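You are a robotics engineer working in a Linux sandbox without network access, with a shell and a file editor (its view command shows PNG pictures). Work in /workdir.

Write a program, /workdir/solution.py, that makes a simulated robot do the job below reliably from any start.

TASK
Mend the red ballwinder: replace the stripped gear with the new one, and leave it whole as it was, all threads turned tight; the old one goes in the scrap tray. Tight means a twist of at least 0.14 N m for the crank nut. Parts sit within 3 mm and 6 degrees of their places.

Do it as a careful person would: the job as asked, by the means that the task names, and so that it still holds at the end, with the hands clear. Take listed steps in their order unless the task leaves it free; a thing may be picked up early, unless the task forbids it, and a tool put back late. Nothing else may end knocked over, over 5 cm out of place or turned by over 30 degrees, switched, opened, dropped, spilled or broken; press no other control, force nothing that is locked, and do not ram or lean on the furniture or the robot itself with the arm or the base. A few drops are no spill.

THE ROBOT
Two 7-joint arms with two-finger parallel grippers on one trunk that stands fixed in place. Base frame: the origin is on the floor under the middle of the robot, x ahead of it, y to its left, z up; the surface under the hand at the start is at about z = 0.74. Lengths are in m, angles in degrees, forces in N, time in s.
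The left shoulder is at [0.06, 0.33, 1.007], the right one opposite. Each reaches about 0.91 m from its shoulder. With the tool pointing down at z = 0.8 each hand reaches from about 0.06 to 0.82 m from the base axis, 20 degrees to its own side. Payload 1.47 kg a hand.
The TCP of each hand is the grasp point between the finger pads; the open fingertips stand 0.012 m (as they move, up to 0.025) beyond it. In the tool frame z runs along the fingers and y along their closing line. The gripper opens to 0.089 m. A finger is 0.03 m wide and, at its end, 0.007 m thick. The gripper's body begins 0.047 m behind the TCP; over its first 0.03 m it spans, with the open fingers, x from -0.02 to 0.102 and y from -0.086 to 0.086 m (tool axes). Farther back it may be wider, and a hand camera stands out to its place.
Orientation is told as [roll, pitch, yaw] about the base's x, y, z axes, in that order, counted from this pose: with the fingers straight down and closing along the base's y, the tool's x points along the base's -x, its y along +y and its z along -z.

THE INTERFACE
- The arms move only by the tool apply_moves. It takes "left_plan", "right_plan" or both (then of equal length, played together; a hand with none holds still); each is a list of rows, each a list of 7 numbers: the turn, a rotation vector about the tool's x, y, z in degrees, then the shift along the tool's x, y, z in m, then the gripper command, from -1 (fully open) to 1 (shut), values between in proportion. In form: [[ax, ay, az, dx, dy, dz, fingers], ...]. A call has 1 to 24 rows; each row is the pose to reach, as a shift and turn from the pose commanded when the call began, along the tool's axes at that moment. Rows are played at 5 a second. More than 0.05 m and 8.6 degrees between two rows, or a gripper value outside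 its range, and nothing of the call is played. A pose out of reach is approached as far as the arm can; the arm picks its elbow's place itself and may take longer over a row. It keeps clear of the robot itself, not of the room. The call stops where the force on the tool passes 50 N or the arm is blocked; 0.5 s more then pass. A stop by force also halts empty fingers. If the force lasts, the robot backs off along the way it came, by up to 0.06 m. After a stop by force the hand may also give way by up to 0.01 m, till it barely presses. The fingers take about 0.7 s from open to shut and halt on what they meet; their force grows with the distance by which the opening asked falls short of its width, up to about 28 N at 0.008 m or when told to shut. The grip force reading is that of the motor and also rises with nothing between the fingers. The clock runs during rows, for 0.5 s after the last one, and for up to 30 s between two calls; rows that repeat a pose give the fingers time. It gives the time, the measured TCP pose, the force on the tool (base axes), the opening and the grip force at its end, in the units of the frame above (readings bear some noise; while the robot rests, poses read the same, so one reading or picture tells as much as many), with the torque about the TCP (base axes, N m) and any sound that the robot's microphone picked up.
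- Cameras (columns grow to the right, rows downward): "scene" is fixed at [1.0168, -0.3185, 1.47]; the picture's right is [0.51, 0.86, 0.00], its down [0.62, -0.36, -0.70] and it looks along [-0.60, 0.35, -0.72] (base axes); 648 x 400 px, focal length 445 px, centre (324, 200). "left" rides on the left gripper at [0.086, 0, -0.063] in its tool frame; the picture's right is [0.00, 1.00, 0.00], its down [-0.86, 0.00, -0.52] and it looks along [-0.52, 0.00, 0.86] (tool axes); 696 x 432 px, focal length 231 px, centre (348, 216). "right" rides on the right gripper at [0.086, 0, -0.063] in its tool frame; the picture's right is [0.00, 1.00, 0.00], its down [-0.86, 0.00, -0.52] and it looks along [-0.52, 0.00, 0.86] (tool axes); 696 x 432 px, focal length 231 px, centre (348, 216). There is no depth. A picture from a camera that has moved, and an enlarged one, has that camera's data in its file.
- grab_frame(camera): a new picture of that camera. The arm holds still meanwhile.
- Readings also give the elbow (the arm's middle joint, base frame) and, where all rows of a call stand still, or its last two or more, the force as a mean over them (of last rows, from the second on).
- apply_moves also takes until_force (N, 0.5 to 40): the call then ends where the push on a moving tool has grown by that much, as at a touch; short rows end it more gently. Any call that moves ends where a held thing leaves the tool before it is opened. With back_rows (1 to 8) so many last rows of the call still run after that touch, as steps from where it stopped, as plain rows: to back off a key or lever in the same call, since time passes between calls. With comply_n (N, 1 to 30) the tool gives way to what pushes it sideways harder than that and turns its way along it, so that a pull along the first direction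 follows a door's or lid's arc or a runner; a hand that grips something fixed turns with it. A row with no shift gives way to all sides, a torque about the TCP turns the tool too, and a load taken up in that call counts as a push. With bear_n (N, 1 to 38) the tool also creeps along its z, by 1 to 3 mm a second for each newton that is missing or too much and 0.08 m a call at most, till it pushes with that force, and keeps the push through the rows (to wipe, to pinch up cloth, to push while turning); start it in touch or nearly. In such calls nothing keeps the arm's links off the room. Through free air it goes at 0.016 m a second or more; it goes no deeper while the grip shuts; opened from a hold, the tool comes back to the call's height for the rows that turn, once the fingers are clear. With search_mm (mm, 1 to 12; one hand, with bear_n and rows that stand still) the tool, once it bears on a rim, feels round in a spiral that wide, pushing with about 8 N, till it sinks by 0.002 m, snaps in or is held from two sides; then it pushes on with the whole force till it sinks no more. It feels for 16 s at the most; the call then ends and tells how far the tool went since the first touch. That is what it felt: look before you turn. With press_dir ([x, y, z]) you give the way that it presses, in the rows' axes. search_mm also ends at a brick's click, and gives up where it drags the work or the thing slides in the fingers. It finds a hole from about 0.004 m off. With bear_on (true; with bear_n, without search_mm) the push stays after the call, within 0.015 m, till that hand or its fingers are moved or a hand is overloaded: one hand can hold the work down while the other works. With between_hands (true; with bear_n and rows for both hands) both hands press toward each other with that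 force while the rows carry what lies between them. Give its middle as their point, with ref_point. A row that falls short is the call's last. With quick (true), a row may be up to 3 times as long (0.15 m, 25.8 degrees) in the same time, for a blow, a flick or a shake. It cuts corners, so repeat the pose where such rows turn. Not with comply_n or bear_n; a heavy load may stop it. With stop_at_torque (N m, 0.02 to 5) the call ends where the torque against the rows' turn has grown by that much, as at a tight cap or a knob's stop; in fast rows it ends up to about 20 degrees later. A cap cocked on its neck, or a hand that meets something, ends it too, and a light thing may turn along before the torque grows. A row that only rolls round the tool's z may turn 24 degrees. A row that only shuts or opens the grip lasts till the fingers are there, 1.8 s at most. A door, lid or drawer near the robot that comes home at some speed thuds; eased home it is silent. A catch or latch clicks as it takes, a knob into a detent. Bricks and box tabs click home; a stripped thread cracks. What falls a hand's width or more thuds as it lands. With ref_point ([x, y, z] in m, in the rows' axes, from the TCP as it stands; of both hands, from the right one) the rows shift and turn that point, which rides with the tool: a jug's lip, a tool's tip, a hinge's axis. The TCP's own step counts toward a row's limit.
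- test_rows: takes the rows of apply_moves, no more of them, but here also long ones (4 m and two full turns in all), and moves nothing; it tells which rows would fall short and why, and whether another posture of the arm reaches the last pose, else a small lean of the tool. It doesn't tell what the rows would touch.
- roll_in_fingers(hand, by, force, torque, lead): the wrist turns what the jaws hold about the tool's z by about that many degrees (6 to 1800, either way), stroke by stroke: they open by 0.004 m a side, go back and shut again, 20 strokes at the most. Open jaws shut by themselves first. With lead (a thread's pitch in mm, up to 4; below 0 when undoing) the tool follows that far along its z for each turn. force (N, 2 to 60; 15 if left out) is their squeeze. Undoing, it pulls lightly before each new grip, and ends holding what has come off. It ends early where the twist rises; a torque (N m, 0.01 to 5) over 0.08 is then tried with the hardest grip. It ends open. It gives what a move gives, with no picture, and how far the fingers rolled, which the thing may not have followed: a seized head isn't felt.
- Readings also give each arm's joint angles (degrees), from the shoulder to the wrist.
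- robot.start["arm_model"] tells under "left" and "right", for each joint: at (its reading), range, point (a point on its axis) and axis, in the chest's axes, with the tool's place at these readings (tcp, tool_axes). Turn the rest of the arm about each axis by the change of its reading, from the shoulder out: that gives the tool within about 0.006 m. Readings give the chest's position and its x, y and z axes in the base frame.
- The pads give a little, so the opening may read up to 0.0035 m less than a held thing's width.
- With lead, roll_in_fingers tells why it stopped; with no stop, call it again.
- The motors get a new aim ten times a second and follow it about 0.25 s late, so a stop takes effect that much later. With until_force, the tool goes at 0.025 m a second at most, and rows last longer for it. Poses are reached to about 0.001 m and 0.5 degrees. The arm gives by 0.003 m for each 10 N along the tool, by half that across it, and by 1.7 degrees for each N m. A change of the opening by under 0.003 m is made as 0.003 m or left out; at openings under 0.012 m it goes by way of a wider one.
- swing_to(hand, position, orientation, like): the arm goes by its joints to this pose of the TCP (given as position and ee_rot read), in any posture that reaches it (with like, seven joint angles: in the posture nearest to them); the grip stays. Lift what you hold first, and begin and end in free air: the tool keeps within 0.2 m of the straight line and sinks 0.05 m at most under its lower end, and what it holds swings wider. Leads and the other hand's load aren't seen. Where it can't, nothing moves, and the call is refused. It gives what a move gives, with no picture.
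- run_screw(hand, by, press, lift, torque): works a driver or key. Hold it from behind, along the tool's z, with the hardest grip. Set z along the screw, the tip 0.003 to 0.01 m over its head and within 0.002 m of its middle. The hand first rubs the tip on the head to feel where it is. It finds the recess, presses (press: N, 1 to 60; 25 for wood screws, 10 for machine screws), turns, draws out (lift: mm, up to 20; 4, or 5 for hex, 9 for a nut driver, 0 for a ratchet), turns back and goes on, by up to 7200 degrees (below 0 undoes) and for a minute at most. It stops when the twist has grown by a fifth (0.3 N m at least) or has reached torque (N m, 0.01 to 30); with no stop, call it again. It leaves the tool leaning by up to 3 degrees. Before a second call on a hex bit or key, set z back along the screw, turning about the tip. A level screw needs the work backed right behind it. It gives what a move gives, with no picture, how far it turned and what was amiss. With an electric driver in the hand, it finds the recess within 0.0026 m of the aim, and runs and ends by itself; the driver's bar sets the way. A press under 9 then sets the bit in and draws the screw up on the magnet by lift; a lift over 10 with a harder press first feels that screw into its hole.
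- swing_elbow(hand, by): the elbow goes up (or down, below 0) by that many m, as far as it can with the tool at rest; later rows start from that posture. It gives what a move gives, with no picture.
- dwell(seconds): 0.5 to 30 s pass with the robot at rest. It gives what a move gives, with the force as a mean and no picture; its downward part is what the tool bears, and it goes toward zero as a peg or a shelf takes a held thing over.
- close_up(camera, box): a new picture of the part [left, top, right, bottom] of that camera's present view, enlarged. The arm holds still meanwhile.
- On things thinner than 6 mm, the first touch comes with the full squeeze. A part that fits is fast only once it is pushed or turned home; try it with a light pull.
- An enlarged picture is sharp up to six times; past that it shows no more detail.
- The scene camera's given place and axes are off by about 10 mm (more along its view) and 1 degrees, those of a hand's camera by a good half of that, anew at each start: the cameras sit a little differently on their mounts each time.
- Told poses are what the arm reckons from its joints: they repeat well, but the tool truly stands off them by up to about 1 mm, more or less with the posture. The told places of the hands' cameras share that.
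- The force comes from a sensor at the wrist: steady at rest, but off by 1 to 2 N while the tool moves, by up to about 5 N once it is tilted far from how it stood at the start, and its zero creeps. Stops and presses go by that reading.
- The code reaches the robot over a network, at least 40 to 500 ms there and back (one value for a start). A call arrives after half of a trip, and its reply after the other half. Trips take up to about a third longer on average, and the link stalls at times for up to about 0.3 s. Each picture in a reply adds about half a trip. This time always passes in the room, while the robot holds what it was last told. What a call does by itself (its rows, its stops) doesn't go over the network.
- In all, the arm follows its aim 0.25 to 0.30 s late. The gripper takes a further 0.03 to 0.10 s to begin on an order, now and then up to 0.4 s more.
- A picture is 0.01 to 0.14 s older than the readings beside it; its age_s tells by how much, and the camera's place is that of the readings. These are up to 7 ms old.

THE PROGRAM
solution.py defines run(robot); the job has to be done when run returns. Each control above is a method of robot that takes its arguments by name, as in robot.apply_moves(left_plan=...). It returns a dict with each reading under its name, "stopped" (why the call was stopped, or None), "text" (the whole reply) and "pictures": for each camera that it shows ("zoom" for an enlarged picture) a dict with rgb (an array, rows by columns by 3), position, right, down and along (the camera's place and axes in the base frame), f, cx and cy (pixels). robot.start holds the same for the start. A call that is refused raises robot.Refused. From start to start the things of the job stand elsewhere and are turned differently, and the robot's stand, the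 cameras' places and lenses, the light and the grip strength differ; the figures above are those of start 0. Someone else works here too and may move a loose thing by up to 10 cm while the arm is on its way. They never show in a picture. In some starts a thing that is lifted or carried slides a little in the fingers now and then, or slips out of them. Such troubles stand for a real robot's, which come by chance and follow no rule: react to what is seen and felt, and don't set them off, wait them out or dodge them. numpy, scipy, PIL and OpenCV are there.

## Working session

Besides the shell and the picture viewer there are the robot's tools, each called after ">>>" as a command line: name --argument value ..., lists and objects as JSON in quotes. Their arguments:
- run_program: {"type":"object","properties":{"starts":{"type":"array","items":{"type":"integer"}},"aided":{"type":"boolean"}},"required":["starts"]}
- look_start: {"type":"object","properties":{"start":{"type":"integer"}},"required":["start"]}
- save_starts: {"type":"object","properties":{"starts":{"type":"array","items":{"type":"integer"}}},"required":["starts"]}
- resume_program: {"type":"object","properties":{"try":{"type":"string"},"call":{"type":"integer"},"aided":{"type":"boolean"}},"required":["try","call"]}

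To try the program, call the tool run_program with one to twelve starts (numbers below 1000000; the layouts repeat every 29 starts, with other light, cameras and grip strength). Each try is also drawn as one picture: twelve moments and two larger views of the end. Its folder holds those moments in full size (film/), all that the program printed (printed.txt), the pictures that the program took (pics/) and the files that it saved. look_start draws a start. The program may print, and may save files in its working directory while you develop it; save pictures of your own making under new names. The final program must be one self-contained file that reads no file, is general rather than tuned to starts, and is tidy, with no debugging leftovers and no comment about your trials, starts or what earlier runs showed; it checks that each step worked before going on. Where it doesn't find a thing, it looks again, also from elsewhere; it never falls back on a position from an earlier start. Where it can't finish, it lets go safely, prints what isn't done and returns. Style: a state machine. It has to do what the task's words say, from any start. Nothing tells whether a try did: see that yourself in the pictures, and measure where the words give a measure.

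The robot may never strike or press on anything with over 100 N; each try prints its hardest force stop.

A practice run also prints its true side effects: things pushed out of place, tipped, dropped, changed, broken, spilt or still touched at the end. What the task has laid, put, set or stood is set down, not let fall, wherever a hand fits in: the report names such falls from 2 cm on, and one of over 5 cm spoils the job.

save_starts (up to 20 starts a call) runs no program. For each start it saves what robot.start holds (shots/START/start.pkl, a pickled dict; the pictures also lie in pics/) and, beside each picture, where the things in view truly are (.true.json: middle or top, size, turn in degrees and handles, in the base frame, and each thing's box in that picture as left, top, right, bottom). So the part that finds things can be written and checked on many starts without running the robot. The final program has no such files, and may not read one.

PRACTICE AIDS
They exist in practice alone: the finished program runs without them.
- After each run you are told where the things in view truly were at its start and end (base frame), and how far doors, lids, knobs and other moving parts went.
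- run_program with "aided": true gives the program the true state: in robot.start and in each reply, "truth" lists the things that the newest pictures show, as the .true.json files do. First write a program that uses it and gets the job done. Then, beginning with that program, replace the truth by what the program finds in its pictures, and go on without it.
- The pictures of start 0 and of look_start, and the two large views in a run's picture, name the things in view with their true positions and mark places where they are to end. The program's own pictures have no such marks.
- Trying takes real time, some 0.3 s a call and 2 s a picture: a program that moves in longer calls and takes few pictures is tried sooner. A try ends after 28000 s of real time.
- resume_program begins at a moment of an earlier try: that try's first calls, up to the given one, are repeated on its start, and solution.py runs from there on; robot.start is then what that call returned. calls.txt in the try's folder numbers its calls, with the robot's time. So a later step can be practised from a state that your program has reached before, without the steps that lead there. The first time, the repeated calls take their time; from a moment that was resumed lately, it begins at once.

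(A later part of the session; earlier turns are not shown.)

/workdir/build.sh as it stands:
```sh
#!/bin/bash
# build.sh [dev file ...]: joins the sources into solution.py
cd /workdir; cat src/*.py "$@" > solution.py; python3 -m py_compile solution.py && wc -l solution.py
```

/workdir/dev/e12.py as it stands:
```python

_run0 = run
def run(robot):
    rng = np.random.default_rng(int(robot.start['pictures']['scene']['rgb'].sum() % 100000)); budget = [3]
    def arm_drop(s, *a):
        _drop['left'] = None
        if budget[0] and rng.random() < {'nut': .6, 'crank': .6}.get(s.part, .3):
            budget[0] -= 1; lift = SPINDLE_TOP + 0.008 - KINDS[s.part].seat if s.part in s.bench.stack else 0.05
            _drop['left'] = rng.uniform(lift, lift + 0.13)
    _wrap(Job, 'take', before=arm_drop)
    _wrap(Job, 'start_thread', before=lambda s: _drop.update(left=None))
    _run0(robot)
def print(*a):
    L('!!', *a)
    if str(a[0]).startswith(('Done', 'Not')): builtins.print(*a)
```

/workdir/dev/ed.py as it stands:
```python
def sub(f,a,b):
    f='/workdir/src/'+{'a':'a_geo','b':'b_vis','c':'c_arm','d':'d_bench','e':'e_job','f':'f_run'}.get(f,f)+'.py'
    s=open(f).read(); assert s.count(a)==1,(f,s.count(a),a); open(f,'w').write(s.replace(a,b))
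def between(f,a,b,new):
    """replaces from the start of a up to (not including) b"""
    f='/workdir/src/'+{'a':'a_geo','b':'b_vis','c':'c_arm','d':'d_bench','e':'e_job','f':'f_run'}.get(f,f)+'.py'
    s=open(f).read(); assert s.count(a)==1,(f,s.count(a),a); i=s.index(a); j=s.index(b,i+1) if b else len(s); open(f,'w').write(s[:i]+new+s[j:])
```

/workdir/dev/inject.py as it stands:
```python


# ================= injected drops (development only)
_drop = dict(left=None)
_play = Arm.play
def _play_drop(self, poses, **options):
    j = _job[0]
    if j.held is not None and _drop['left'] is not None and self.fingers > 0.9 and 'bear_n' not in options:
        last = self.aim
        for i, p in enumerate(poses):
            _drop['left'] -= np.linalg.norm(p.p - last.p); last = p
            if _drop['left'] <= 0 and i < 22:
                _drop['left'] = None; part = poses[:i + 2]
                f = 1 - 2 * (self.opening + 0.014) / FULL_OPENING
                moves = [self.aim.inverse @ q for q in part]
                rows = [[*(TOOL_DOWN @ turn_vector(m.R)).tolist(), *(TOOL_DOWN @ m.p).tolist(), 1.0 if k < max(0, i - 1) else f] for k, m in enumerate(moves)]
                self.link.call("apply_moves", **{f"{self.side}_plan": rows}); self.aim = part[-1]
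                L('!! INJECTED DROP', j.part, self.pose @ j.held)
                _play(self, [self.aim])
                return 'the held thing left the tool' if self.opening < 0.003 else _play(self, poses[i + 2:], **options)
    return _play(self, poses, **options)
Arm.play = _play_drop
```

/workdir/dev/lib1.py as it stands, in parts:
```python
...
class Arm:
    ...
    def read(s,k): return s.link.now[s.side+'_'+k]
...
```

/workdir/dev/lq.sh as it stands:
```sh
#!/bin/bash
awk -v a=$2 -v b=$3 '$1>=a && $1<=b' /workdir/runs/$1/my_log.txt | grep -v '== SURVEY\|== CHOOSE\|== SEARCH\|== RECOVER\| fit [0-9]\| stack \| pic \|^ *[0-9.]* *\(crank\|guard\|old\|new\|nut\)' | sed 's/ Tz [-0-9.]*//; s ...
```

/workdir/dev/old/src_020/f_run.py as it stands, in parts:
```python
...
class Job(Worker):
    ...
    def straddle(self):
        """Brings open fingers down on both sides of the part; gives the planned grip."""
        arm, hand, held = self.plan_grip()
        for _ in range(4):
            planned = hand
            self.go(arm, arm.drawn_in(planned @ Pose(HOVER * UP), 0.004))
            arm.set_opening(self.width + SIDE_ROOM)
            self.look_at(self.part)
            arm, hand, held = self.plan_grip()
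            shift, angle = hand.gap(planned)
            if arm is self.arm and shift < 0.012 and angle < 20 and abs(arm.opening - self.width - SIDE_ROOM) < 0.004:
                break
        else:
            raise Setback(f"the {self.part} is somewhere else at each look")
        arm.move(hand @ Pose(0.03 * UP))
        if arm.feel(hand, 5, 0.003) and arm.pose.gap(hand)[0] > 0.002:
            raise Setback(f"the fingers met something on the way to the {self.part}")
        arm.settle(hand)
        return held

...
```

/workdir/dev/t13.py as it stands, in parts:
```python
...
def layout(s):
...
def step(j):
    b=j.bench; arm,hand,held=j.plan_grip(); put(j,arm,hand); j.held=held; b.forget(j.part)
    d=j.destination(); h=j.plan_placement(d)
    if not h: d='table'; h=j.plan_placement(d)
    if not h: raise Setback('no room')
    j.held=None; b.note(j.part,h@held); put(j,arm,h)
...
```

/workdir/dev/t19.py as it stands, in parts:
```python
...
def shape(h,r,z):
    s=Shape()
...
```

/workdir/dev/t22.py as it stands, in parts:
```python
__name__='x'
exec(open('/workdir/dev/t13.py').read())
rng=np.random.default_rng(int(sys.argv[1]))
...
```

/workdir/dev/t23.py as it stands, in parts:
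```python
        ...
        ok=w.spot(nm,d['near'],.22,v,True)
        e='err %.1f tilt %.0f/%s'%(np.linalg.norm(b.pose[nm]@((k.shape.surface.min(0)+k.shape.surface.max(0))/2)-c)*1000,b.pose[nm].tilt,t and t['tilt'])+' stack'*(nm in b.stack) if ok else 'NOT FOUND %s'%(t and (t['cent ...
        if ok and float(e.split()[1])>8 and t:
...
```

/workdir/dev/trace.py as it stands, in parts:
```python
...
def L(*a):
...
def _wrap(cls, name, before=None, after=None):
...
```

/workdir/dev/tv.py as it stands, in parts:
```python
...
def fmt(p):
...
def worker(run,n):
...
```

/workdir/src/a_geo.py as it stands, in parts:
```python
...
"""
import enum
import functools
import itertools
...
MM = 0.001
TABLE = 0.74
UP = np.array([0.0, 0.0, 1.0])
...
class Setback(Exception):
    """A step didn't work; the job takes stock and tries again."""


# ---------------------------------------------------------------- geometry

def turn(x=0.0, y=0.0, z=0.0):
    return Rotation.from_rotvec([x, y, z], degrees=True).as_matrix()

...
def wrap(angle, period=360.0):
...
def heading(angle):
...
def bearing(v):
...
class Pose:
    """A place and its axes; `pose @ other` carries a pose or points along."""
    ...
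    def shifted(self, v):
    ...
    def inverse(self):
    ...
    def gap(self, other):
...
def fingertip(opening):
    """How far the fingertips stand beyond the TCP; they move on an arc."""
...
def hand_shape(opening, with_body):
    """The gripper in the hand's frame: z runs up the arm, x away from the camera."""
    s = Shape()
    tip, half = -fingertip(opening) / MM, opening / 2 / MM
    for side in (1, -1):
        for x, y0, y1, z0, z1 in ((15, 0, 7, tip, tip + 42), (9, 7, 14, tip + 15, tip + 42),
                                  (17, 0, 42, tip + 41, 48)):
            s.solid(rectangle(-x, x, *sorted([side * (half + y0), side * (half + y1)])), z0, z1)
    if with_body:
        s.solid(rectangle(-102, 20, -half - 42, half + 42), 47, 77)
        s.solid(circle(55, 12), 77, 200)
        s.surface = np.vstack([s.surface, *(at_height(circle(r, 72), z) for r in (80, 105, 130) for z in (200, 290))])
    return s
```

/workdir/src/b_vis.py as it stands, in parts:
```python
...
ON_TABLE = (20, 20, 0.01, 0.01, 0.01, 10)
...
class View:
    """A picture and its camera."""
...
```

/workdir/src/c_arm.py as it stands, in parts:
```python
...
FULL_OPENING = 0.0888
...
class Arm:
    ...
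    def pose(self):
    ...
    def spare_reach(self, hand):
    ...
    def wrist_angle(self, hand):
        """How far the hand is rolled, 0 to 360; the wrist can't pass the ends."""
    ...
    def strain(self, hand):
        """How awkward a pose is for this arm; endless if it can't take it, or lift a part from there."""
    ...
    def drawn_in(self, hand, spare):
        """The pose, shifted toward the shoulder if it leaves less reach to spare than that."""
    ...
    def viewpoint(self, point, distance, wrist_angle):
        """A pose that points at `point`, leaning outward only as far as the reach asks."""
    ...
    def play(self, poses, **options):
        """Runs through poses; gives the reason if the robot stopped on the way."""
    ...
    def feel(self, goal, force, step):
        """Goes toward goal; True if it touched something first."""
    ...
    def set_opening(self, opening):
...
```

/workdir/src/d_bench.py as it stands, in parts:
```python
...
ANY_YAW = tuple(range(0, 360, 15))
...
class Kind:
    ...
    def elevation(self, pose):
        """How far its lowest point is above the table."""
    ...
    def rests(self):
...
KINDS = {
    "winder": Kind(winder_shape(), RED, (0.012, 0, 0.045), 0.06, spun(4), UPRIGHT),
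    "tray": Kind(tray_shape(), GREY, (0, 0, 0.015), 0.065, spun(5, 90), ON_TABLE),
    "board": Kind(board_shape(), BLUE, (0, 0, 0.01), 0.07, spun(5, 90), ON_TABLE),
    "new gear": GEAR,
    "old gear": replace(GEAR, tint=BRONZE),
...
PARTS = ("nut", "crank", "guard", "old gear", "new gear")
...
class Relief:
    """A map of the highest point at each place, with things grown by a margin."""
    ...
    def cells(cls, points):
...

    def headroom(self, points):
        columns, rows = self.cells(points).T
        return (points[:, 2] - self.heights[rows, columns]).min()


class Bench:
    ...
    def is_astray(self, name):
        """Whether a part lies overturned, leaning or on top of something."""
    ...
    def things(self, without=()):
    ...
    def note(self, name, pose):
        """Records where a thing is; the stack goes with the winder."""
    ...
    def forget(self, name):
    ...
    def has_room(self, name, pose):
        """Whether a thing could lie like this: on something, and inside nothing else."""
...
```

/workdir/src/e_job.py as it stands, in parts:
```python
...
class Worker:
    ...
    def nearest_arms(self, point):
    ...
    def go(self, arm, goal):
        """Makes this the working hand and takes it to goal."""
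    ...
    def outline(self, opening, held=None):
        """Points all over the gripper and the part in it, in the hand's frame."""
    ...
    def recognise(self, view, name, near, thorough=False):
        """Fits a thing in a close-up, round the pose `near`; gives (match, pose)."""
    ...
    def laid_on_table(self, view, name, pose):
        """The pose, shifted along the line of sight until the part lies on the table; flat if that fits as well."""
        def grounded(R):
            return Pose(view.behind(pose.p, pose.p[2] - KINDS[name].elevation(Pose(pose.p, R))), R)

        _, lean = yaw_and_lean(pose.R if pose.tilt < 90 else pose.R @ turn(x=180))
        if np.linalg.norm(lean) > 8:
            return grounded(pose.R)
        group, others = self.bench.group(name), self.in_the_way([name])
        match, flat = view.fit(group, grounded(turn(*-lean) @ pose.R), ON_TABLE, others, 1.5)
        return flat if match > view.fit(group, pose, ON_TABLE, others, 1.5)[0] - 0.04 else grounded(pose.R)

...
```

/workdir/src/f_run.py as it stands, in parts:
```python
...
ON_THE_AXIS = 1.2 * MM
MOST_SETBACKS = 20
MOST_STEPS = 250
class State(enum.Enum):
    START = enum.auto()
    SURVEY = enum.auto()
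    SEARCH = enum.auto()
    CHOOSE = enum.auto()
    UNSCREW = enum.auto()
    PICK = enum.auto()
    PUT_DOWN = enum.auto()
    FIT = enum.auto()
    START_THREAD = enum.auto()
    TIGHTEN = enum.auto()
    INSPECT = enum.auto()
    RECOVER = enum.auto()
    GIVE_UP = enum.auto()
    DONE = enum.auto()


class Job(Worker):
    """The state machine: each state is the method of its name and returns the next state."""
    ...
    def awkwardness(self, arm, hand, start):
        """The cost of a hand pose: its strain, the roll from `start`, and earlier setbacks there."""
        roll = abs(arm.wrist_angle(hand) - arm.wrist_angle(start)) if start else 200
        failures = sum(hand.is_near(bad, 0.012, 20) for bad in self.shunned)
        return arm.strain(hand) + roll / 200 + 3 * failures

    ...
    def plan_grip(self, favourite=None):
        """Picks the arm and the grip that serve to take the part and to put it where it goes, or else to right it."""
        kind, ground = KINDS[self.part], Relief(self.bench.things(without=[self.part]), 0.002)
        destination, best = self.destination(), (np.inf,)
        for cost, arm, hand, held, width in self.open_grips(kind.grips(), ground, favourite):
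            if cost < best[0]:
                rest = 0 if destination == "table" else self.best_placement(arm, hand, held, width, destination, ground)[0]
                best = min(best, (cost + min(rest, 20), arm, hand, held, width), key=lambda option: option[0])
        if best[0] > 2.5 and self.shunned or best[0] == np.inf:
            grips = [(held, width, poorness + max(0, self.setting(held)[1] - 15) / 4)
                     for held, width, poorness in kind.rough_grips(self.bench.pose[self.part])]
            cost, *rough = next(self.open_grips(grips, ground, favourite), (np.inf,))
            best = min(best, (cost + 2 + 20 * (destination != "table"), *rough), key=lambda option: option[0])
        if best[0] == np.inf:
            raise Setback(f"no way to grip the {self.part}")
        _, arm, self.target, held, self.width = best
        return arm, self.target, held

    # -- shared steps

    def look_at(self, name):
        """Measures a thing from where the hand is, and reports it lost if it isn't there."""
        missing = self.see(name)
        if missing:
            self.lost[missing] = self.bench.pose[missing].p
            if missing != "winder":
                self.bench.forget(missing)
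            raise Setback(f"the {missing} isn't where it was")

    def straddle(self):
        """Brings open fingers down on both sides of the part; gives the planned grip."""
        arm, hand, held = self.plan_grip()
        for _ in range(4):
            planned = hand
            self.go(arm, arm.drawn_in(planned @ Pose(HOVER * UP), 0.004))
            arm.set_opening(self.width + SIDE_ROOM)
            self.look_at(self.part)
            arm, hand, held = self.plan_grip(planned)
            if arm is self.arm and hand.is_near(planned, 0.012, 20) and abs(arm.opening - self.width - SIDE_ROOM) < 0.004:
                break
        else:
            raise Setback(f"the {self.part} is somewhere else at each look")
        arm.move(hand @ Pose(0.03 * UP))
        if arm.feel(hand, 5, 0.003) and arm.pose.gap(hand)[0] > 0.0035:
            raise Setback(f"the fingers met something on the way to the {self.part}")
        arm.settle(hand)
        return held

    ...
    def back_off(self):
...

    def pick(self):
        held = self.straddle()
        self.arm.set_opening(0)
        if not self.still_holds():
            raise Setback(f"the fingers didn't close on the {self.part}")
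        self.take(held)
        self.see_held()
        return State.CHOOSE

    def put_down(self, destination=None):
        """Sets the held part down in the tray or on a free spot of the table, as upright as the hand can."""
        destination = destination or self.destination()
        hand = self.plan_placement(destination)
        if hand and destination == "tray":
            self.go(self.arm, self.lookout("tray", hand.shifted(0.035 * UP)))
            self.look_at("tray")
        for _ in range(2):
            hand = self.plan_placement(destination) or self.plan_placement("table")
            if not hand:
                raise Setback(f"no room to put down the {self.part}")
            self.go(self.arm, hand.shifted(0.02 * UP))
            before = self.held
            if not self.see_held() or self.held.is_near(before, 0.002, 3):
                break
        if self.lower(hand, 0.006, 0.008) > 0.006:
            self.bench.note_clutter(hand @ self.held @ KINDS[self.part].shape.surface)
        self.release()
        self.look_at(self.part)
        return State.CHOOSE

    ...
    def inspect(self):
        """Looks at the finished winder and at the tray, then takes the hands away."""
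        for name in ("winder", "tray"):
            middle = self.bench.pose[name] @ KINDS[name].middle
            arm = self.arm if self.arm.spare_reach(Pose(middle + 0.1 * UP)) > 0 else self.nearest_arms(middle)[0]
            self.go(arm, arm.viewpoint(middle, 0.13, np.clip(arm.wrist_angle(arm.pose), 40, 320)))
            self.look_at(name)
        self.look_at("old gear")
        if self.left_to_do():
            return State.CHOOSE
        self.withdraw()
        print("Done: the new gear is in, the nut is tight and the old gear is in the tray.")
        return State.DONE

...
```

View /tmp/m.png

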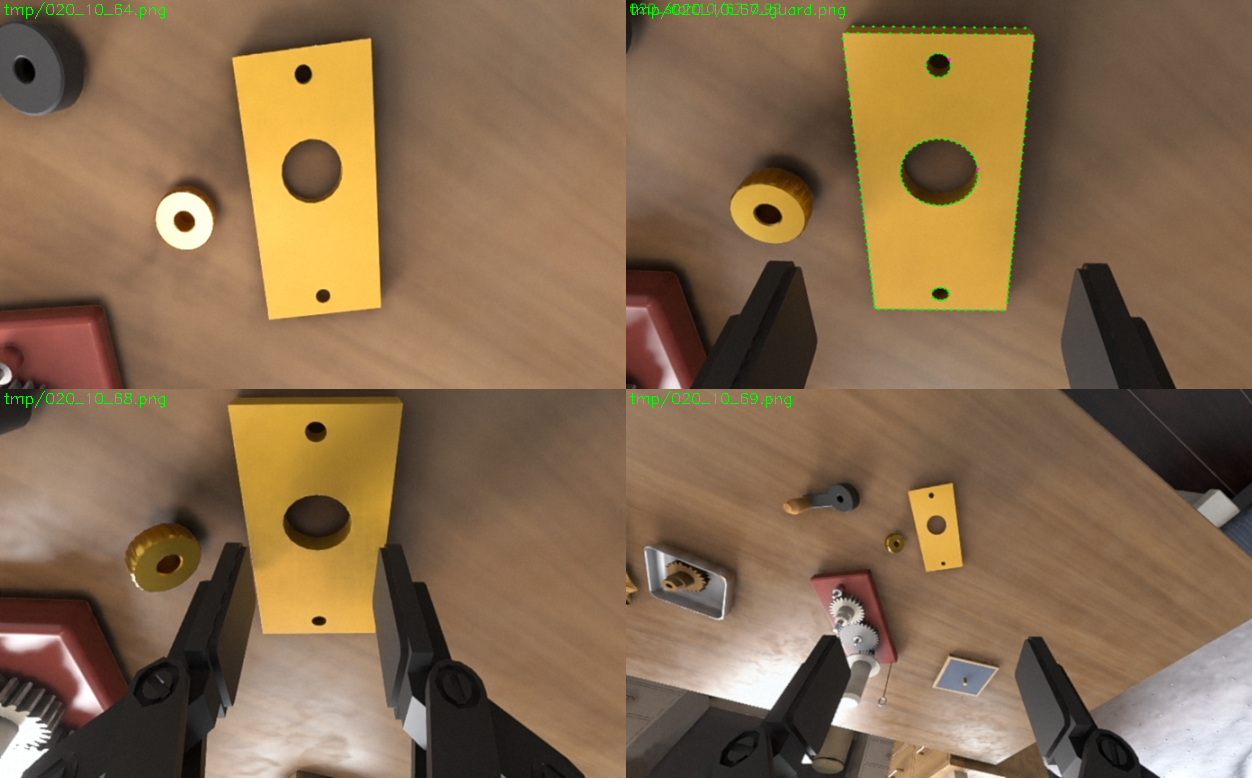

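```bash
cd /workdir && cat > /tmp/t.py <<'EOF'
exec(open('/workdir/dev/tv.py').read())
w,v,d,b=worker('020_start10',67)
g=b.pose['guard']; print('booked nut',fmt(g.inverse@b.pose['nut']))
m,p=w.recognise(v,'nut',b.pose['nut']); print(m,fmt(g.inverse@p))
w,v,d,b=worker('020_start10',68); w.held=None
m,p=w.recognise(v,'nut',b.pose['nut'],True); print(m,fmt(g.inverse@p))
for r,n,nm,p in (('020_start2',71,'guard',Pose([.4929,-.104,.7384],turn(-1.4,-3.7)@turn(z=59.7))),('020_start5',38,'nut',Pose([.5413,-.0253,.7509],turn(x=180)))):
    w,v,d,b=worker(r,n); m,p=w.recognise(v,nm,p); print(r,m,fmt(p))
EOF
python3 /tmp/t.py; grep -n 'recognise.*nut' runs/020_start10/my_log.txt | tail -4
```

```text
booked nut [12.4 -57.2 -0.1] yaw -38.6 lean (0.6 0.4)
0.8107377446441799 [12.9 -57.6 -0.2] yaw -38.6 lean (0.1 -0.1)
0.7131529430234166 [13.3 -63.5 5.2] yaw -176.6 lean (-40.2 1.5)
020_start2 0.8673748507900785 [492.1 -104.0 742.4] yaw 59.7 lean (-1.4 -3.7)
020_start5 0.6730093516749442 [542.5 -23.9 755.2] yaw 67.3 lean (-149.0 -99.3)
183:  351.1    recognise 038 nut (False,) 0.754 [531.6 30.0 740.1] yaw 0.1 lean (0.1 0.7)
625:  750.0    recognise 089 nut () 0.713 [539.4 22.1 740.0] yaw 0.0 lean (0.1 -0.2)
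```

```bash
cd /workdir && cat > /tmp/t.py <<'EOF'
exec(open('/workdir/dev/tv.py').read())
f0=View.fit
def f(s,g,p,sp,*a,**k):
    r=f0(s,g,p,sp,*a,**k)
    if sp is ON_TABLE: print('   ',fmt(p),'->',round(r[0],3),fmt(r[1]))
    return r
View.fit=f
for r,n,nm,p in (('020_start2',71,'guard',Pose([.4929,-.104,.7384],turn(-1.4,-3.7)@turn(z=59.7))),('020_start5',38,'nut',Pose([.5413,-.0253,.7509],turn(x=180)))):
    w,v,d,b=worker(r,n); m,p=w.recognise(v,nm,p); print(r,m,fmt(p)); print({k:(t['centre'],t.get('yaw'),t.get('tilt')) for k,t in v.T.items() if nm in k}, fmt(b.pose['winder']), fmt(v.camera))
EOF
python3 /tmp/t.py
```

```text
    [492.5 -104.0 740.0] yaw 59.7 lean (0.0 0.0) -> 0.824 [492.2 -103.7 740.0] yaw 59.6 lean (0.0 -0.0)
    [492.9 -104.0 738.4] yaw 59.7 lean (-1.4 -3.7) -> 0.865 [492.9 -104.0 738.4] yaw 59.7 lean (-1.4 -3.7)
020_start2 0.8673748507900785 [492.1 -104.0 742.4] yaw 59.7 lean (-1.4 -3.7)
{'gear guard': ([0.497, -0.096, 0.744], 60.0, 0)} [590.1 -88.4 740.6] yaw 65.6 lean (0.0 -0.0) [435.1 -103.8 1023.7] yaw 109.1 lean (-47.8 140.5)
    [542.4 -23.9 755.0] yaw -0.0 lean (180.0 0.0) -> 0.573 [542.3 -23.9 755.0] yaw 6.6 lean (179.7 10.3)
    [541.3 -25.2 750.9] yaw 67.3 lean (-149.0 -99.3) -> 0.669 [541.3 -25.3 750.9] yaw 67.5 lean (-148.8 -99.6)
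020_start5 0.6730093516749442 [542.5 -23.9 755.2] yaw 67.3 lean (-149.0 -99.3)
{'crank nut': ([0.543, -0.024, 0.747], -24.0, 180)} [653.3 -28.2 740.1] yaw 103.2 lean (0.0 0.0) [616.1 64.9 1030.2] yaw -1.5 lean (148.9 -5.3)
```

```bash
cd /workdir && cat > /tmp/e1.py <<'EOF'
exec(open('/workdir/dev/ed.py').read())
sub('f','arm.pose.gap(hand)[0] > 0.0035:','arm.pose.gap(hand)[0] > 0.002:')
sub('e','[0] - 0.04 else','[0] - 0.08 else')
sub('a','(9, 7, 14, tip + 15, tip + 42)','(9, 7, 13.5, tip + 8, tip + 42)')
sub('f','+ 3 * failures','+ 3 * failures ** 3')
EOF
python3 /tmp/e1.py && ./build.sh && (python3 dev/t13.py > /tmp/t13.txt & python3 dev/t22.py 6 60 | grep -v '>ta\|>wi'; wait; cat /tmp/t13.txt); dev/lq.sh 020_start4 628 700 170 | grep -v apply;  dev/lq.sh 020_start9 700 730 170
```

```text
1795 solution.py
22 nut at [ 27. -63.] x 0.65 tilt 90 -> no way to grip the nut 5.5s
0 2s 8 Rnut>ta Rcra>ta Lgua>ta Rold>tr Lnew>wi Lgua>wi Rcra>wi Rnut>wi gear tilt 0
1 3s 8 Lnut>ta Lcra>ta Lgua>ta Rold>tr Lnew>wi Lgua>wi Lcra>wi Lnut>wi gear tilt 18
2 2s 8 Rnut>ta Rcra>ta Lgua>ta Rold>tr Lnew>wi Lgua>wi Rcra>wi Rnut>wi gear tilt 0
3 2s 8 Rnut>ta Rcra>ta Rgua>ta Lold>tr Rnew>wi Rgua>wi Rcra>wi Rnut>wi gear tilt 16
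4 2s 8 Rnut>ta Rcra>ta Lgua>ta Rold>tr Lnew>wi Lgua>wi Rcra>wi Rnut>wi gear tilt 0
5 2s 8 Rnut>ta Lcra>ta Lgua>ta Rold>tr Lnew>wi Lgua>wi Lcra>wi Rnut>wi gear tilt 0
6 3s 8 Lnut>ta Lcra>ta Lgua>ta Rold>tr Lnew>wi Lgua>wi Lcra>wi Lnut>wi gear tilt 0
7 2s 8 Rnut>ta Rcra>ta Lgua>ta Rold>tr Lnew>wi Lgua>wi Lcra>wi Lnut>wi gear tilt 0
8 2s 8 Rnut>ta Rcra>ta Rgua>ta Rold>tr Lnew>wi Rgua>wi Rcra>wi Rnut>wi gear tilt 22
9 1s 8 Rnut>ta Rcra>ta Lgua>ta Rold>tr Lnew>wi Lgua>wi Rcra>wi Rnut>wi gear tilt 0
10 2s 8 Rnut>ta Rcra>ta Lgua>ta Rold>tr Lnew>wi Lgua>wi Rcra>wi Rnut>wi gear tilt 0
11 2s 8 Rnut>ta Lcra>ta Lgua>ta Rold>tr Lnew>wi Lgua>wi Lcra>wi Lnut>wi gear tilt 17
12 1s 8 Rnut>ta Rcra>ta Rgua>ta Rold>tr Lnew>wi Lgua>wi Lcra>wi Rnut>wi gear tilt 15
13 2s 8 Lnut>ta Lcra>ta Lgua>ta Rold>tr Lnew>wi Lgua>wi Lcra>wi Lnut>wi gear tilt 0
14 2s 8 Rnut>ta Rcra>ta Lgua>ta Rold>tr Lnew>wi Lgua>wi Rcra>wi Rnut>wi gear tilt 15
15 2s 8 Rnut>ta Rcra>ta Lgua>ta Rold>tr Lnew>wi Lgua>wi Rcra>wi Rnut>wi gear tilt 0
16 1s 8 Rnut>ta Rcra>ta Rgua>ta Rold>tr Lnew>wi Rgua>wi Rcra>wi Rnut>wi gear tilt 0
17 1s 8 Lnut>ta Lcra>ta Lgua>ta Lold>tr Rnew>wi Lgua>wi Lcra>wi Lnut>wi gear tilt 0
18 2s 8 Rnut>ta Rcra>ta Lgua>ta Rold>tr Lnew>wi Lgua>wi Lcra>wi Lnut>wi gear tilt 0
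19 1s 8 Rnut>ta Rcra>ta Rgua>ta Rold>tr Lnew>wi Rgua>wi Rcra>wi Rnut>wi gear tilt 0
20 2s 8 Rnut>ta Rcra>ta Lgua>ta Rold>tr Lnew>wi Lgua>wi Rcra>wi Rnut>wi gear tilt 21
21 1s 8 Rnut>ta Rcra>ta Lgua>ta Rold>tr Lnew>wi Lgua>wi Rcra>wi Rnut>wi gear tilt 0
22 2s 8 Rnut>ta Rcra>ta Lgua>ta Rold>tr Lnew>wi Lgua>wi Rcra>wi Rnut>wi gear tilt 0
23 1s 8 Rnut>ta Rcra>ta Rgua>ta Rold>tr Lnew>wi Lgua>wi Rcra>wi Rnut>wi gear tilt 0
24 1s 8 Rnut>ta Rcra>ta Rgua>ta Rold>tr Lnew>wi Rgua>wi Rcra>wi Rnut>wi gear tilt 0
25 2s 8 Rnut>ta Lcra>ta Lgua>ta Rold>tr Lnew>wi Lgua>wi Lcra>wi Lnut>wi gear tilt 19
26 1s 8 Rnut>ta Rcra>ta Rgua>ta Rold>tr Lnew>wi Rgua>wi Rcra>wi Rnut>wi gear tilt 0
27 1s 8 Rnut>ta Rcra>ta Lgua>ta Rold>tr Lnew>wi Lgua>wi Rcra>wi Rnut>wi gear tilt 0
28 2s 8 Rnut>ta Rcra>ta Rgua>ta Lold>tr Rnew>wi Rgua>wi Rcra>wi Rnut>wi gear tilt 0
 630.4 recognise 067 winder () 0.762 [670.1 -12.6 740.3] yaw 58.4 (0.0 0.0)
 630.4 == PICK guard ['new gear']
 630.4 grip left [566.6 -46.1 775.0] yaw 73.7 (-6.7 -23.0) held [28.0 0.0 -26.3] yaw 0.0 (0.0 0.0) w 0.054 -> winder left 0
 638.4 recognise 068 guard () 0.898 [584.6 -22.3 751.0] yaw 73.5 (-6.9 -22.5)
 638.4 grip left [566.6 -46.1 775.2] yaw 73.5 (-6.9 -22.5) held [28.0 0.0 -26.3] yaw 0.0 (0.0 0.0) w 0.054 -> winder left 0
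 654.4 !! PICK: the fingers didn't close on the guard
 657.8 == PICK guard ['new gear']
 657.8 grip left [566.6 -46.1 775.2] yaw -106.5 (-6.9 -22.5) held [-28.0 -0.0 -26.3] yaw -180.0 (0.0 0.0) w 0.054 -> winder left 0
 669.6 recognise 069 guard () 0.783 [578.9 -21.3 740.1] yaw 71.5 (0.0 -0.1)
 669.6 grip left [570.0 -47.9 763.8] yaw -108.5 (0.0 -0.1) held [-28.0 -0.0 -23.8] yaw -180.0 (0.0 0.0) w 0.054 -> winder left 0
 676.1 recognise 070 guard () 0.904 [579.2 -21.5 740.2] yaw 71.5 (0.2 0.1)
 676.1 grip left [570.3 -48.1 763.9] yaw -108.5 (0.2 0.1) held [-28.0 -0.0 -23.8] yaw -180.0 (0.0 0.0) w 0.054 -> winder left 0
 689.2 !! PICK: the guard slipped out of the fingers
 696.5 recognise 072 guard (False,) 0.827 [577.8 -20.8 740.3] yaw 71.7 (0.3 -0.0)
 696.5 == PICK guard ['new gear']
 696.5 grip left [569.0 -47.5 763.9] yaw -108.3 (0.3 -0.0) held [-28.0 -0.0 -23.8] yaw -180.0 (0.0 0.0) w 0.054 -> winder left 0
 701.6 apply l 7 {'uf': 3} [606.7 -81.5 801.3] yaw 160.7 (0.3 -0.1) w 23.2 F [-0.6,-0.4,0.2] STOP 5
 702.9 apply l 1 [606.6 -81.5 801.2] yaw 160.7 (0.3 -0.1) w 36.0 F [-0.7,-0.3,-0.2] 
 705.0 apply l 6 [605.6 -82.1 851.2] yaw 160.6 (0.3 -0.1) w 36.0 F [-0.5,-0.1,-0.3] 
 705.0 recognise 071 winder () 0.795 [606.2 -81.5 740.2] yaw 70.6 (-0.0 0.0)
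 705.0 == PICK guard ['new gear']
 705.0 grip left [478.6 58.7 764.2] yaw 71.4 (-0.2 0.2) held [-10.0 0.0 -24.0] yaw 0.0 (0.0 0.0) w 0.054 -> winder left 0
 710.4 apply l 19 [477.3 58.6 814.0] yaw 71.6 (-0.1 0.4) w 36.0 F [-0.2,-0.2,-0.2] 
 711.7 apply l 1 [477.4 58.9 814.3] yaw 71.6 (-0.1 0.3) w 65.9 F [-0.3,-0.3,-0.3] 
 711.7 recognise 072 guard () 0.929 [475.5 49.2 740.3] yaw 71.4 (-0.1 0.2)
 711.7 grip left [478.7 58.7 764.2] yaw 71.4 (-0.1 0.2) held [-10.0 0.0 -24.0] yaw 0.0 (0.0 0.0) w 0.054 -> winder left 0
 713.4 apply l 1 [478.3 58.6 794.4] yaw 71.6 (-0.1 0.3) w 65.9 F [-0.5,-0.5,-0.1] 
 716.4 apply l 11 {'uf': 5} [477.7 59.0 764.3] yaw 71.6 (-0.1 0.3) w 65.9 F [-0.5,-0.2,0.0] 
 717.5 apply l 1 [479.0 58.5 764.5] yaw 71.6 (-0.1 0.3) w 65.9 F [-0.6,-0.2,-0.3] 
 719.2 apply l 1 [478.5 58.8 764.7] yaw 71.6 (-0.2 0.3) w 0.0 F [-0.3,-0.2,0.0] 
 719.2 !! PICK: the fingers didn't close on the guard
 722.6 apply l 13 [479.1 58.8 910.5] yaw 71.6 (-0.2 0.3) w 0.0 F [-0.4,-0.1,-0.2] 
 722.6 == PICK guard ['new gear']
 722.6 grip left [478.7 58.7 764.2] yaw 71.4 (-0.1 0.2) held [-10.0 0.0 -24.0] yaw 0.0 (0.0 0.0) w 0.054 -> winder left 0
 728.2 apply l 11 [478.7 58.9 814.3] yaw 71.6 (-0.2 0.3) w 0.0 F [-0.4,-0.4,-0.1] 
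 729.9 apply l 1 [477.9 59.2 814.3] yaw 71.6 (-0.2 0.3) w 65.9 F [-0.3,-0.2,-0.2] 
 729.9 recognise 073 guard () 0.000 [471.9 50.1 741.6] yaw 68.1 (-1.3 -1.6)
 729.9 !! PICK: the guard isn't where it was
```

```bash
cd /workdir && cat > /tmp/e1.py <<'EOF'
exec(open('/workdir/dev/ed.py').read())
sub('a','''    """A step didn't work; the job takes stock and tries again."""
''','''    """A step didn't work; the job takes stock and tries again."""


class NoGrip(Setback):
    """The fingers can't get round a part."""
''')
sub('f','''raise Setback(f"no way to grip''','''raise NoGrip(f"no way to grip''')
sub('f','''    PUT_DOWN = enum.auto()
''','''    DRAG_OUT = enum.auto()
    PUT_DOWN = enum.auto()
''')
sub('f','''    def pick(self):
        held = self.straddle()
''','''    def pick(self):
        """Takes the part off the spindle or from where it lies."""
        try:
            held = self.straddle()
        except NoGrip:
            return State.DRAG_OUT
''')
sub('f','''    def put_down(self, destination=None):''','''    def drag_out(self):
        """Draws a part that lies too close to something into the open, under the shut fingertips."""
        self.look_closely(self.part)
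        with contextlib.suppress(NoGrip):
            self.plan_grip()
            return State.CHOOSE
        arm, self.target, pull = self.plan_drag()
        self.go(arm, arm.drawn_in(self.target.shifted(0.04 * UP), 0.004))
        arm.set_opening(0)
        if not arm.feel(self.target.shifted(-0.015 * UP), 3, 0.002):
            raise Setback(f"the fingertips missed the {self.part}")
        arm.play(arm.between(arm.aim, arm.aim.shifted(pull), 0.003), bear_n=3)
        arm.aim = arm.pose
        self.back_off()
        arm.set_opening(FULL_OPENING)
        self.bench.note(self.part, self.bench.pose[self.part].shifted(pull))
        self.look_at(self.part)
        return State.CHOOSE

    def put_down(self, destination=None):''')
sub('f','''    # -- shared steps
''','''    def plan_drag(self):
        """Picks the arm, its pose on the part and the pull that leaves the part with the most room."""
        kind, pose, others = KINDS[self.part], self.bench.pose[self.part], self.bench.things(without=[self.part])
        ground, crowd = Relief(others, 0.002), Relief(others, 0.025)
        points, body, options = pose @ kind.shape.surface, self.outline(0), []
        for arm, angle, way in itertools.product(self.arms, range(30, 331, 15), ANY_YAW):
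            pull = DRAG * heading(way)
            if all(ground.headroom(points + share * pull) > -0.003 for share in (0.25, 0.5, 1)):
                with contextlib.suppress(Setback):
                    hand = arm.viewpoint(pose @ kind.middle + 0.1 * pull, fingertip(0), angle)
                    if all(ground.headroom(hand @ body + share * pull) > 0 for share in (0, 0.5, 1)):
                        cost = self.awkwardness(arm, hand, None) + arm.strain(hand.shifted(pull))
                        options.append((cost + 10 * (crowd.under(points + pull) > TABLE + MM).mean(), arm, hand, pull))
        cost, *drag = min(options, key=lambda option: option[0], default=(np.inf,))
        if cost == np.inf:
            raise Setback(f"no way to get at the {self.part}")
        return drag

    # -- shared steps
''')
sub('f','''    def straddle(self):''','''    def look_closely(self, name):
        middle = self.bench.pose[name] @ KINDS[name].middle
        arm = self.arm if self.arm.spare_reach(Pose(middle + 0.1 * UP)) > 0 else self.nearest_arms(middle)[0]
        self.go(arm, arm.viewpoint(middle, 0.13, np.clip(arm.wrist_angle(arm.pose), 40, 320)))
        self.look_at(name)

    def straddle(self):''')
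sub('f','''        for name in ("winder", "tray"):
            middle = self.bench.pose[name] @ KINDS[name].middle
            arm = self.arm if self.arm.spare_reach(Pose(middle + 0.1 * UP)) > 0 else self.nearest_arms(middle)[0]
            self.go(arm, arm.viewpoint(middle, 0.13, np.clip(arm.wrist_angle(arm.pose), 40, 320)))
            self.look_at(name)
''','''        self.look_closely("winder")
        self.look_closely("tray")
''')
sub('f','''MOST_SETBACKS =''','''DRAG = 0.04
MOST_SETBACKS =''')
sub('a','import enum\n','import contextlib\nimport enum\n')
sub('d','''    def headroom(self, points):
        columns, rows = self.cells(points).T
        return (points[:, 2] - self.heights[rows, columns]).min()
''','''    def under(self, points):
        columns, rows = self.cells(points).T
        return self.heights[rows, columns]

    def headroom(self, points):
        return (points[:, 2] - self.under(points)).min()
''')
EOF
python3 /tmp/e1.py && ./build.sh && cat > dev/t27.py <<'EOF'
# parts lying against the base: is there a grip or a drag?
__name__='x'
exec(open('/workdir/dev/t13.py').read())
rng=np.random.default_rng(int(sys.argv[1]))
for it in range(int(sys.argv[2])):
    s=int(rng.integers(29)); j=layout(s); b=j.bench; nm=['nut','crank','nut','crank','guard','new gear'][it%6]; k=KINDS[nm]
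    for n in PARTS[:PARTS.index(nm)+1]: b.forget(n)
    rest=k.rests[rng.integers(len(k.rests))] if not(nm=='nut' and it%4==0) else k.rests[it%8//4]
    x,sg=rng.uniform(-.06,.14),rng.choice([-1,1])
    for y in np.arange(.04,.2,.001):
        w=[x,sg*y,0]; p=rest.shifted(b.pose['winder']@w)
        if Relief(b.things(),0).headroom(p@k.shape.surface)>-1e-4: break
    b.pose[nm]=p; j.part=nm; t=time.time()
    try: o=step(j)
    except NoGrip as e:
        try:
            arm,h,pull=j.plan_drag(); o='DRAG %s tilt %.0f way %.0f: '%(arm.side,h.tilt,wrap(bearing(pull)-b.pose['winder'].yaw)); b.pose[nm]=p.shifted(pull); o+=step(j)
        except Setback as e: o='FAIL '+str(e)
    except Setback as e: o='FAIL '+str(e)
    print(s,nm,'at',(np.array(w[:2])*1000).round(),'x %.2f'%p.p[0],'tilt %.0f'%p.tilt,'->',o,'%.1fs'%(time.time()-t),flush=True)
EOF
(python3 dev/t27.py 1 48 > /tmp/a.txt & python3 dev/t27.py 2 48 > /tmp/b.txt; wait; cat /tmp/a.txt /tmp/b.txt | grep 'DRAG\|FAIL'); dev/lq.sh 020_start4 638 690 150 | grep apply
```

```text
1849 solution.py
9 nut at [106. -62.] x 0.71 tilt 90 -> FAIL no way to get at the nut 4.8s
8 nut at [-33. -60.] x 0.75 tilt 90 -> FAIL no way to get at the nut 4.4s
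21 guard at [  85. -107.] x 0.78 tilt 0 -> DRAG right tilt 24 way -123: Lgua>ta w54 t24/24 r192/180 (0.49,0.02) left 0 4.0s
22 nut at [123.  60.] x 0.60 tilt 90 -> FAIL no way to get at the nut 5.2s
7 nut at [42. 60.] x 0.51 tilt 90 -> DRAG left tilt 0 way 44: Lnut>ta w26 t12/28 r49/152 (0.42,-0.05) left 50 9.9s
4 nut at [104. -61.] x 0.78 tilt 180 -> FAIL no way to get at the nut 8.0s
18 nut at [107.  55.] x 0.53 tilt 90 -> FAIL no way to get at the nut 5.3s
25 nut at [ 58. -58.] x 0.58 tilt 90 -> DRAG left tilt 0 way -97: Lnut>ta w26 t33/28 r230/151 (0.42,-0.12) left 32 9.8s
26 nut at [105. -59.] x 0.74 tilt 0 -> FAIL no way to get at the nut 8.0s
13 nut at [ 15. -64.] x 0.73 tilt 180 -> FAIL no way to get at the nut 8.1s
5 nut at [-59. -60.] x 0.73 tilt 90 -> FAIL no way to get at the nut 4.8s
12 nut at [66. 58.] x 0.60 tilt 90 -> FAIL no way to get at the nut 5.8s
17 nut at [-22.  57.] x 0.72 tilt 90 -> FAIL no way to get at the nut 4.7s
12 nut at [133.  60.] x 0.56 tilt 90 -> FAIL no way to get at the nut 5.1s
13 nut at [-20. -60.] x 0.71 tilt 180 -> FAIL no way to get at the nut 8.2s
24 nut at [21. 59.] x 0.60 tilt 90 -> DRAG left tilt 0 way 86: Rnut>ta w26 t18/55 r252/178 (0.53,-0.05) left 17 9.1s
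22 nut at [-21. -59.] x 0.60 tilt 0 -> FAIL no way to get at the nut 9.0s
18 new gear at [127.  72.] x 0.52 tilt 123 -> DRAG left tilt 0 way 60: Lnew>ta w52 t36/55 r266/182 (0.43,-0.01) left 41 21.0s
21 nut at [63. 61.] x 0.63 tilt 90 -> DRAG left tilt 0 way 117: Rnut>ta w26 t23/55 r59/179 (0.52,-0.03) left 17 9.0s
8 nut at [-3. 60.] x 0.63 tilt 90 -> DRAG right tilt 0 way 88: Rnut>ta w26 t18/55 r146/166 (0.54,-0.07) left 17 10.0s
 638.4 apply l 1 [546.7 -40.4 820.8] yaw 73.8 (-6.6 -23.0) w 66.0 F [0.2,-0.3,0.2] 
 641.6 apply l 1 [555.0 -42.7 803.7] yaw 73.2 (-6.8 -22.2) w 66.0 F [0.3,-0.3,0.2] 
 644.5 apply l 10 {'uf': 5} [566.4 -45.9 775.6] yaw 73.3 (-6.8 -22.2) w 66.0 F [0.2,0.0,0.1] 
 645.5 apply l 1 [566.8 -46.6 775.3] yaw 73.3 (-6.8 -22.2) w 66.0 F [0.2,-0.1,0.1] 
 646.5 apply l 1 [566.3 -45.9 775.7] yaw 73.3 (-6.9 -22.3) w 66.0 F [0.3,-0.2,0.2] 
 647.5 apply l 1 [566.1 -45.9 775.5] yaw 73.3 (-6.8 -22.2) w 66.0 F [0.3,-0.2,0.2] 
 648.6 apply l 1 [567.4 -45.9 774.3] yaw 73.3 (-6.8 -22.2) w 66.0 F [0.3,-0.2,0.1] 
 649.6 apply l 1 [566.6 -46.8 775.6] yaw 73.3 (-6.8 -22.2) w 66.0 F [0.3,-0.2,0.1] 
 650.6 apply l 1 [566.8 -45.0 775.7] yaw 73.3 (-6.9 -22.3) w 66.0 F [0.4,-0.1,0.0] 
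 651.6 apply l 1 [566.5 -46.7 774.2] yaw 73.3 (-6.8 -22.2) w 66.0 F [0.4,-0.2,0.1] 
 652.7 apply l 1 [567.4 -45.7 776.5] yaw 73.3 (-6.8 -22.2) w 66.0 F [0.1,-0.1,0.0] 
 654.4 apply l 1 [567.3 -45.7 776.2] yaw 73.2 (-6.9 -22.2) w 0.0 F [0.4,0.0,0.0] 
 657.8 apply l 12 [559.6 -44.0 910.4] yaw 73.2 (-6.9 -22.2) w 0.0 F [0.2,-0.1,0.1] 
 666.1 apply l 24 [549.1 -39.8 821.6] yaw -129.7 (-6.8 -22.6) w 0.0 F [0.3,0.0,0.2] 
 668.0 apply l 5 [547.1 -40.1 821.7] yaw -106.5 (-7.0 -22.4) w 0.0 F [0.3,-0.1,0.2] 
 669.6 apply l 1 [547.1 -40.1 821.7] yaw -106.5 (-7.0 -22.4) w 66.0 F [0.2,-0.1,0.1] 
 675.1 apply l 7 [569.3 -47.7 814.0] yaw -108.6 (-0.2 0.1) w 66.0 F [0.3,-0.1,0.1] 
 676.1 apply l 1 [569.2 -47.6 814.0] yaw -108.6 (-0.2 0.1) w 66.0 F [0.3,0.0,0.1] 
 679.9 apply l 1 [570.4 -48.6 794.6] yaw -108.6 (0.1 0.3) w 66.0 F [0.2,0.1,0.2] 
 682.8 apply l 10 {'uf': 5} [570.1 -47.9 763.7] yaw -108.6 (0.1 0.3) w 66.0 F [0.2,0.0,0.3] 
 683.8 apply l 1 [570.1 -47.9 764.1] yaw -108.6 (0.1 0.3) w 66.0 F [0.3,-0.1,0.2] 
 684.8 apply l 1 [570.9 -48.4 764.1] yaw -108.6 (0.1 0.3) w 66.0 F [0.4,-0.1,0.2] 
 685.8 apply l 1 [570.2 -48.0 764.2] yaw -108.6 (0.1 0.3) w 66.0 F [0.3,-0.1,0.1] 
 687.6 apply l 1 [570.2 -47.9 764.1] yaw -108.6 (0.1 0.2) w 54.0 F [0.3,-0.1,0.2] 
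 689.2 apply l 13 {'uf': 10} [570.1 -47.9 783.3] yaw -108.6 (0.1 0.2) w 0.8 F [0.3,-0.1,0.2] STOP 5 (left hand): the held thing left the tool
```

```bash
cd /workdir && cat > /tmp/e1.py <<'EOF'
exec(open('/workdir/dev/ed.py').read())
between('f','    def plan_drag(self):','    # -- shared steps','''    def plan_drag(self):
        """Picks the arm, its pose on the part and the pull that leaves the part with the most room."""
        kind, pose, others = KINDS[self.part], self.bench.pose[self.part], self.bench.things(without=[self.part])
        ground, crowd, top = Relief(others, 0.002), Relief(others, 0.025), Relief([(kind.shape, pose)], 0)
        points, body, options = pose @ kind.shape.surface, self.outline(0), []
        pulls = [DRAG * heading(way) for way in ANY_YAW]
        pulls = [pull for pull in pulls if all(self.bench.has_room(self.part, pose.shifted(k * pull)) for k in (0.5, 1))]
        for arm, angle, pull, ahead in itertools.product(self.arms, range(30, 331, 30), pulls, (0, 0.1, 0.2, 0.3, 0.4)):
            with contextlib.suppress(Setback):
                hand = arm.viewpoint(pose @ kind.middle + ahead * pull, fingertip(0), angle)
                hand = hand.shifted(-top.headroom(hand @ body) * UP)
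                if all(ground.headroom(hand @ body + k * pull) > 0 for k in (0, 0.5, 1)):
                    cost = self.awkwardness(arm, hand, None) + arm.strain(hand.shifted(pull)) + 20 * ahead ** 2
                    options.append((cost + 10 * (crowd.under(points + pull) > TABLE + MM).mean(), arm, hand, pull))
        cost, *drag = min(options, key=lambda option: option[0], default=(np.inf,))
        if cost == np.inf or kind.elevation(pose) > 0.005:
            raise Setback(f"no way to get at the {self.part}")
        return drag

''')
EOF
python3 /tmp/e1.py && ./build.sh && (python3 dev/t27.py 1 48 > /tmp/a.txt & python3 dev/t27.py 2 48 > /tmp/b.txt; wait; cat /tmp/a.txt /tmp/b.txt | grep 'DRAG\|FAIL')
```

```text
1850 solution.py
9 nut at [106. -62.] x 0.71 tilt 90 -> DRAG right tilt 3 way -146: Rnut>ta w26 t23/28 r201/198 (0.49,-0.02) left 44 10.0s
8 nut at [-33. -60.] x 0.75 tilt 90 -> DRAG right tilt 9 way -167: Rnut>ta w15 t12/0 r184/132 9.7s
21 guard at [  85. -107.] x 0.78 tilt 0 -> DRAG right tilt 24 way -138: Lgua>ta w54 t24/24 r193/180 (0.49,0.02) left 0 6.3s
22 nut at [123.  60.] x 0.60 tilt 90 -> DRAG right tilt 0 way 117: Lnut>ta w26 t19/55 r231/190 (0.44,-0.05) left 47 10.2s
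7 nut at [42. 60.] x 0.51 tilt 90 -> DRAG left tilt 0 way 44: Lnut>ta w26 t12/28 r49/152 (0.42,-0.05) left 50 11.1s
4 nut at [104. -61.] x 0.78 tilt 180 -> FAIL no way to get at the nut 8.9s
18 nut at [107.  55.] x 0.53 tilt 90 -> DRAG left tilt 0 way 90: Rnut>ta w26 t6/28 r296/194 (0.43,0.01) left 56 10.2s
25 nut at [ 58. -58.] x 0.58 tilt 90 -> DRAG left tilt 0 way -127: Lnut>ta w26 t16/55 r35/179 (0.40,-0.08) left 41 11.7s
26 nut at [105. -59.] x 0.74 tilt 0 -> FAIL no way to get at the nut 8.9s
13 nut at [ 15. -64.] x 0.73 tilt 180 -> FAIL no way to get at the nut 9.3s
5 nut at [-59. -60.] x 0.73 tilt 90 -> DRAG left tilt 18 way -58: Rnut>ta w26 t10/28 r78/58 (0.52,-0.04) left 62 10.9s
12 nut at [66. 58.] x 0.60 tilt 90 -> DRAG left tilt 0 way 40: Lnut>ta w26 t18/55 r78/174 (0.53,-0.01) left 17 9.5s
17 nut at [-22.  57.] x 0.72 tilt 90 -> DRAG right tilt 15 way 48: Rnut>ta w26 t30/28 r158/206 (0.51,0.03) left 32 10.0s
12 nut at [133.  60.] x 0.56 tilt 90 -> DRAG left tilt 0 way 115: Lnut>ta w26 t19/55 r188/193 (0.52,-0.01) left 23 10.7s
13 nut at [-20. -60.] x 0.71 tilt 180 -> DRAG right tilt 6 way -120: Rnut>ta w26 t30/55 r44/186 (0.52,0.00) left 95 18.2s
24 nut at [21. 59.] x 0.60 tilt 90 -> DRAG left tilt 0 way 41: Rnut>ta w26 t18/55 r251/178 (0.53,-0.05) left 17 10.3s
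22 nut at [-21. -59.] x 0.60 tilt 0 -> DRAG right tilt 0 way -138: Rnut>ta w26 t0/0 r121/118 10.8s
18 new gear at [127.  72.] x 0.52 tilt 123 -> DRAG left tilt 0 way 45: Lnew>ta w52 t29/55 r260/173 (0.43,-0.01) left 41 24.6s
21 nut at [63. 61.] x 0.63 tilt 90 -> DRAG left tilt 0 way 42: Rnut>ta w26 t19/55 r55/178 (0.52,-0.03) left 23 11.4s
8 nut at [-3. 60.] x 0.63 tilt 90 -> DRAG right tilt 0 way 43: Rnut>ta w26 t0/55 r138/167 (0.55,-0.06) left 35 9.9s
```

```bash
cd /workdir && cat > /tmp/e1.py <<'EOF'
exec(open('/workdir/dev/ed.py').read())
sub('f','''                hand = hand.shifted(-top.headroom(hand @ body) * UP)
                if all(ground''','''                rise = -top.headroom(hand @ body)
                hand = hand.shifted(rise * UP)
                if rise > -0.005 and all(ground''')
EOF
python3 /tmp/e1.py; cat > dev/e13.py <<'EOF'

_dragged = set(); _pg = Job.plan_grip
def _plan(self, *a):
    if self.part not in self.bench.stack and self.part not in _dragged and self.part != 'new gear' and KINDS[self.part].elevation(self.bench.pose[self.part]) < 0.003 and (self.part == 'nut' or self.bench.is_astray(self.part) or self.setbacks % 2):
        raise NoGrip('forced')
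    return _pg(self, *a)
Job.plan_grip = _plan
_wrap(Job, 'plan_drag', before=lambda s: _dragged.add(s.part), after=lambda s, r: L('!! DRAG', s.part, s.bench.pose[s.part], r[0].side, r[1], (r[2] * 1000).round()))
EOF
./build.sh dev/trace.py dev/inject.py dev/e12.py dev/e13.py; df -h /workdir | tail -1
```

```text
1967 solution.py
/dev/vda        252G  3.8G   78G   5% /
```

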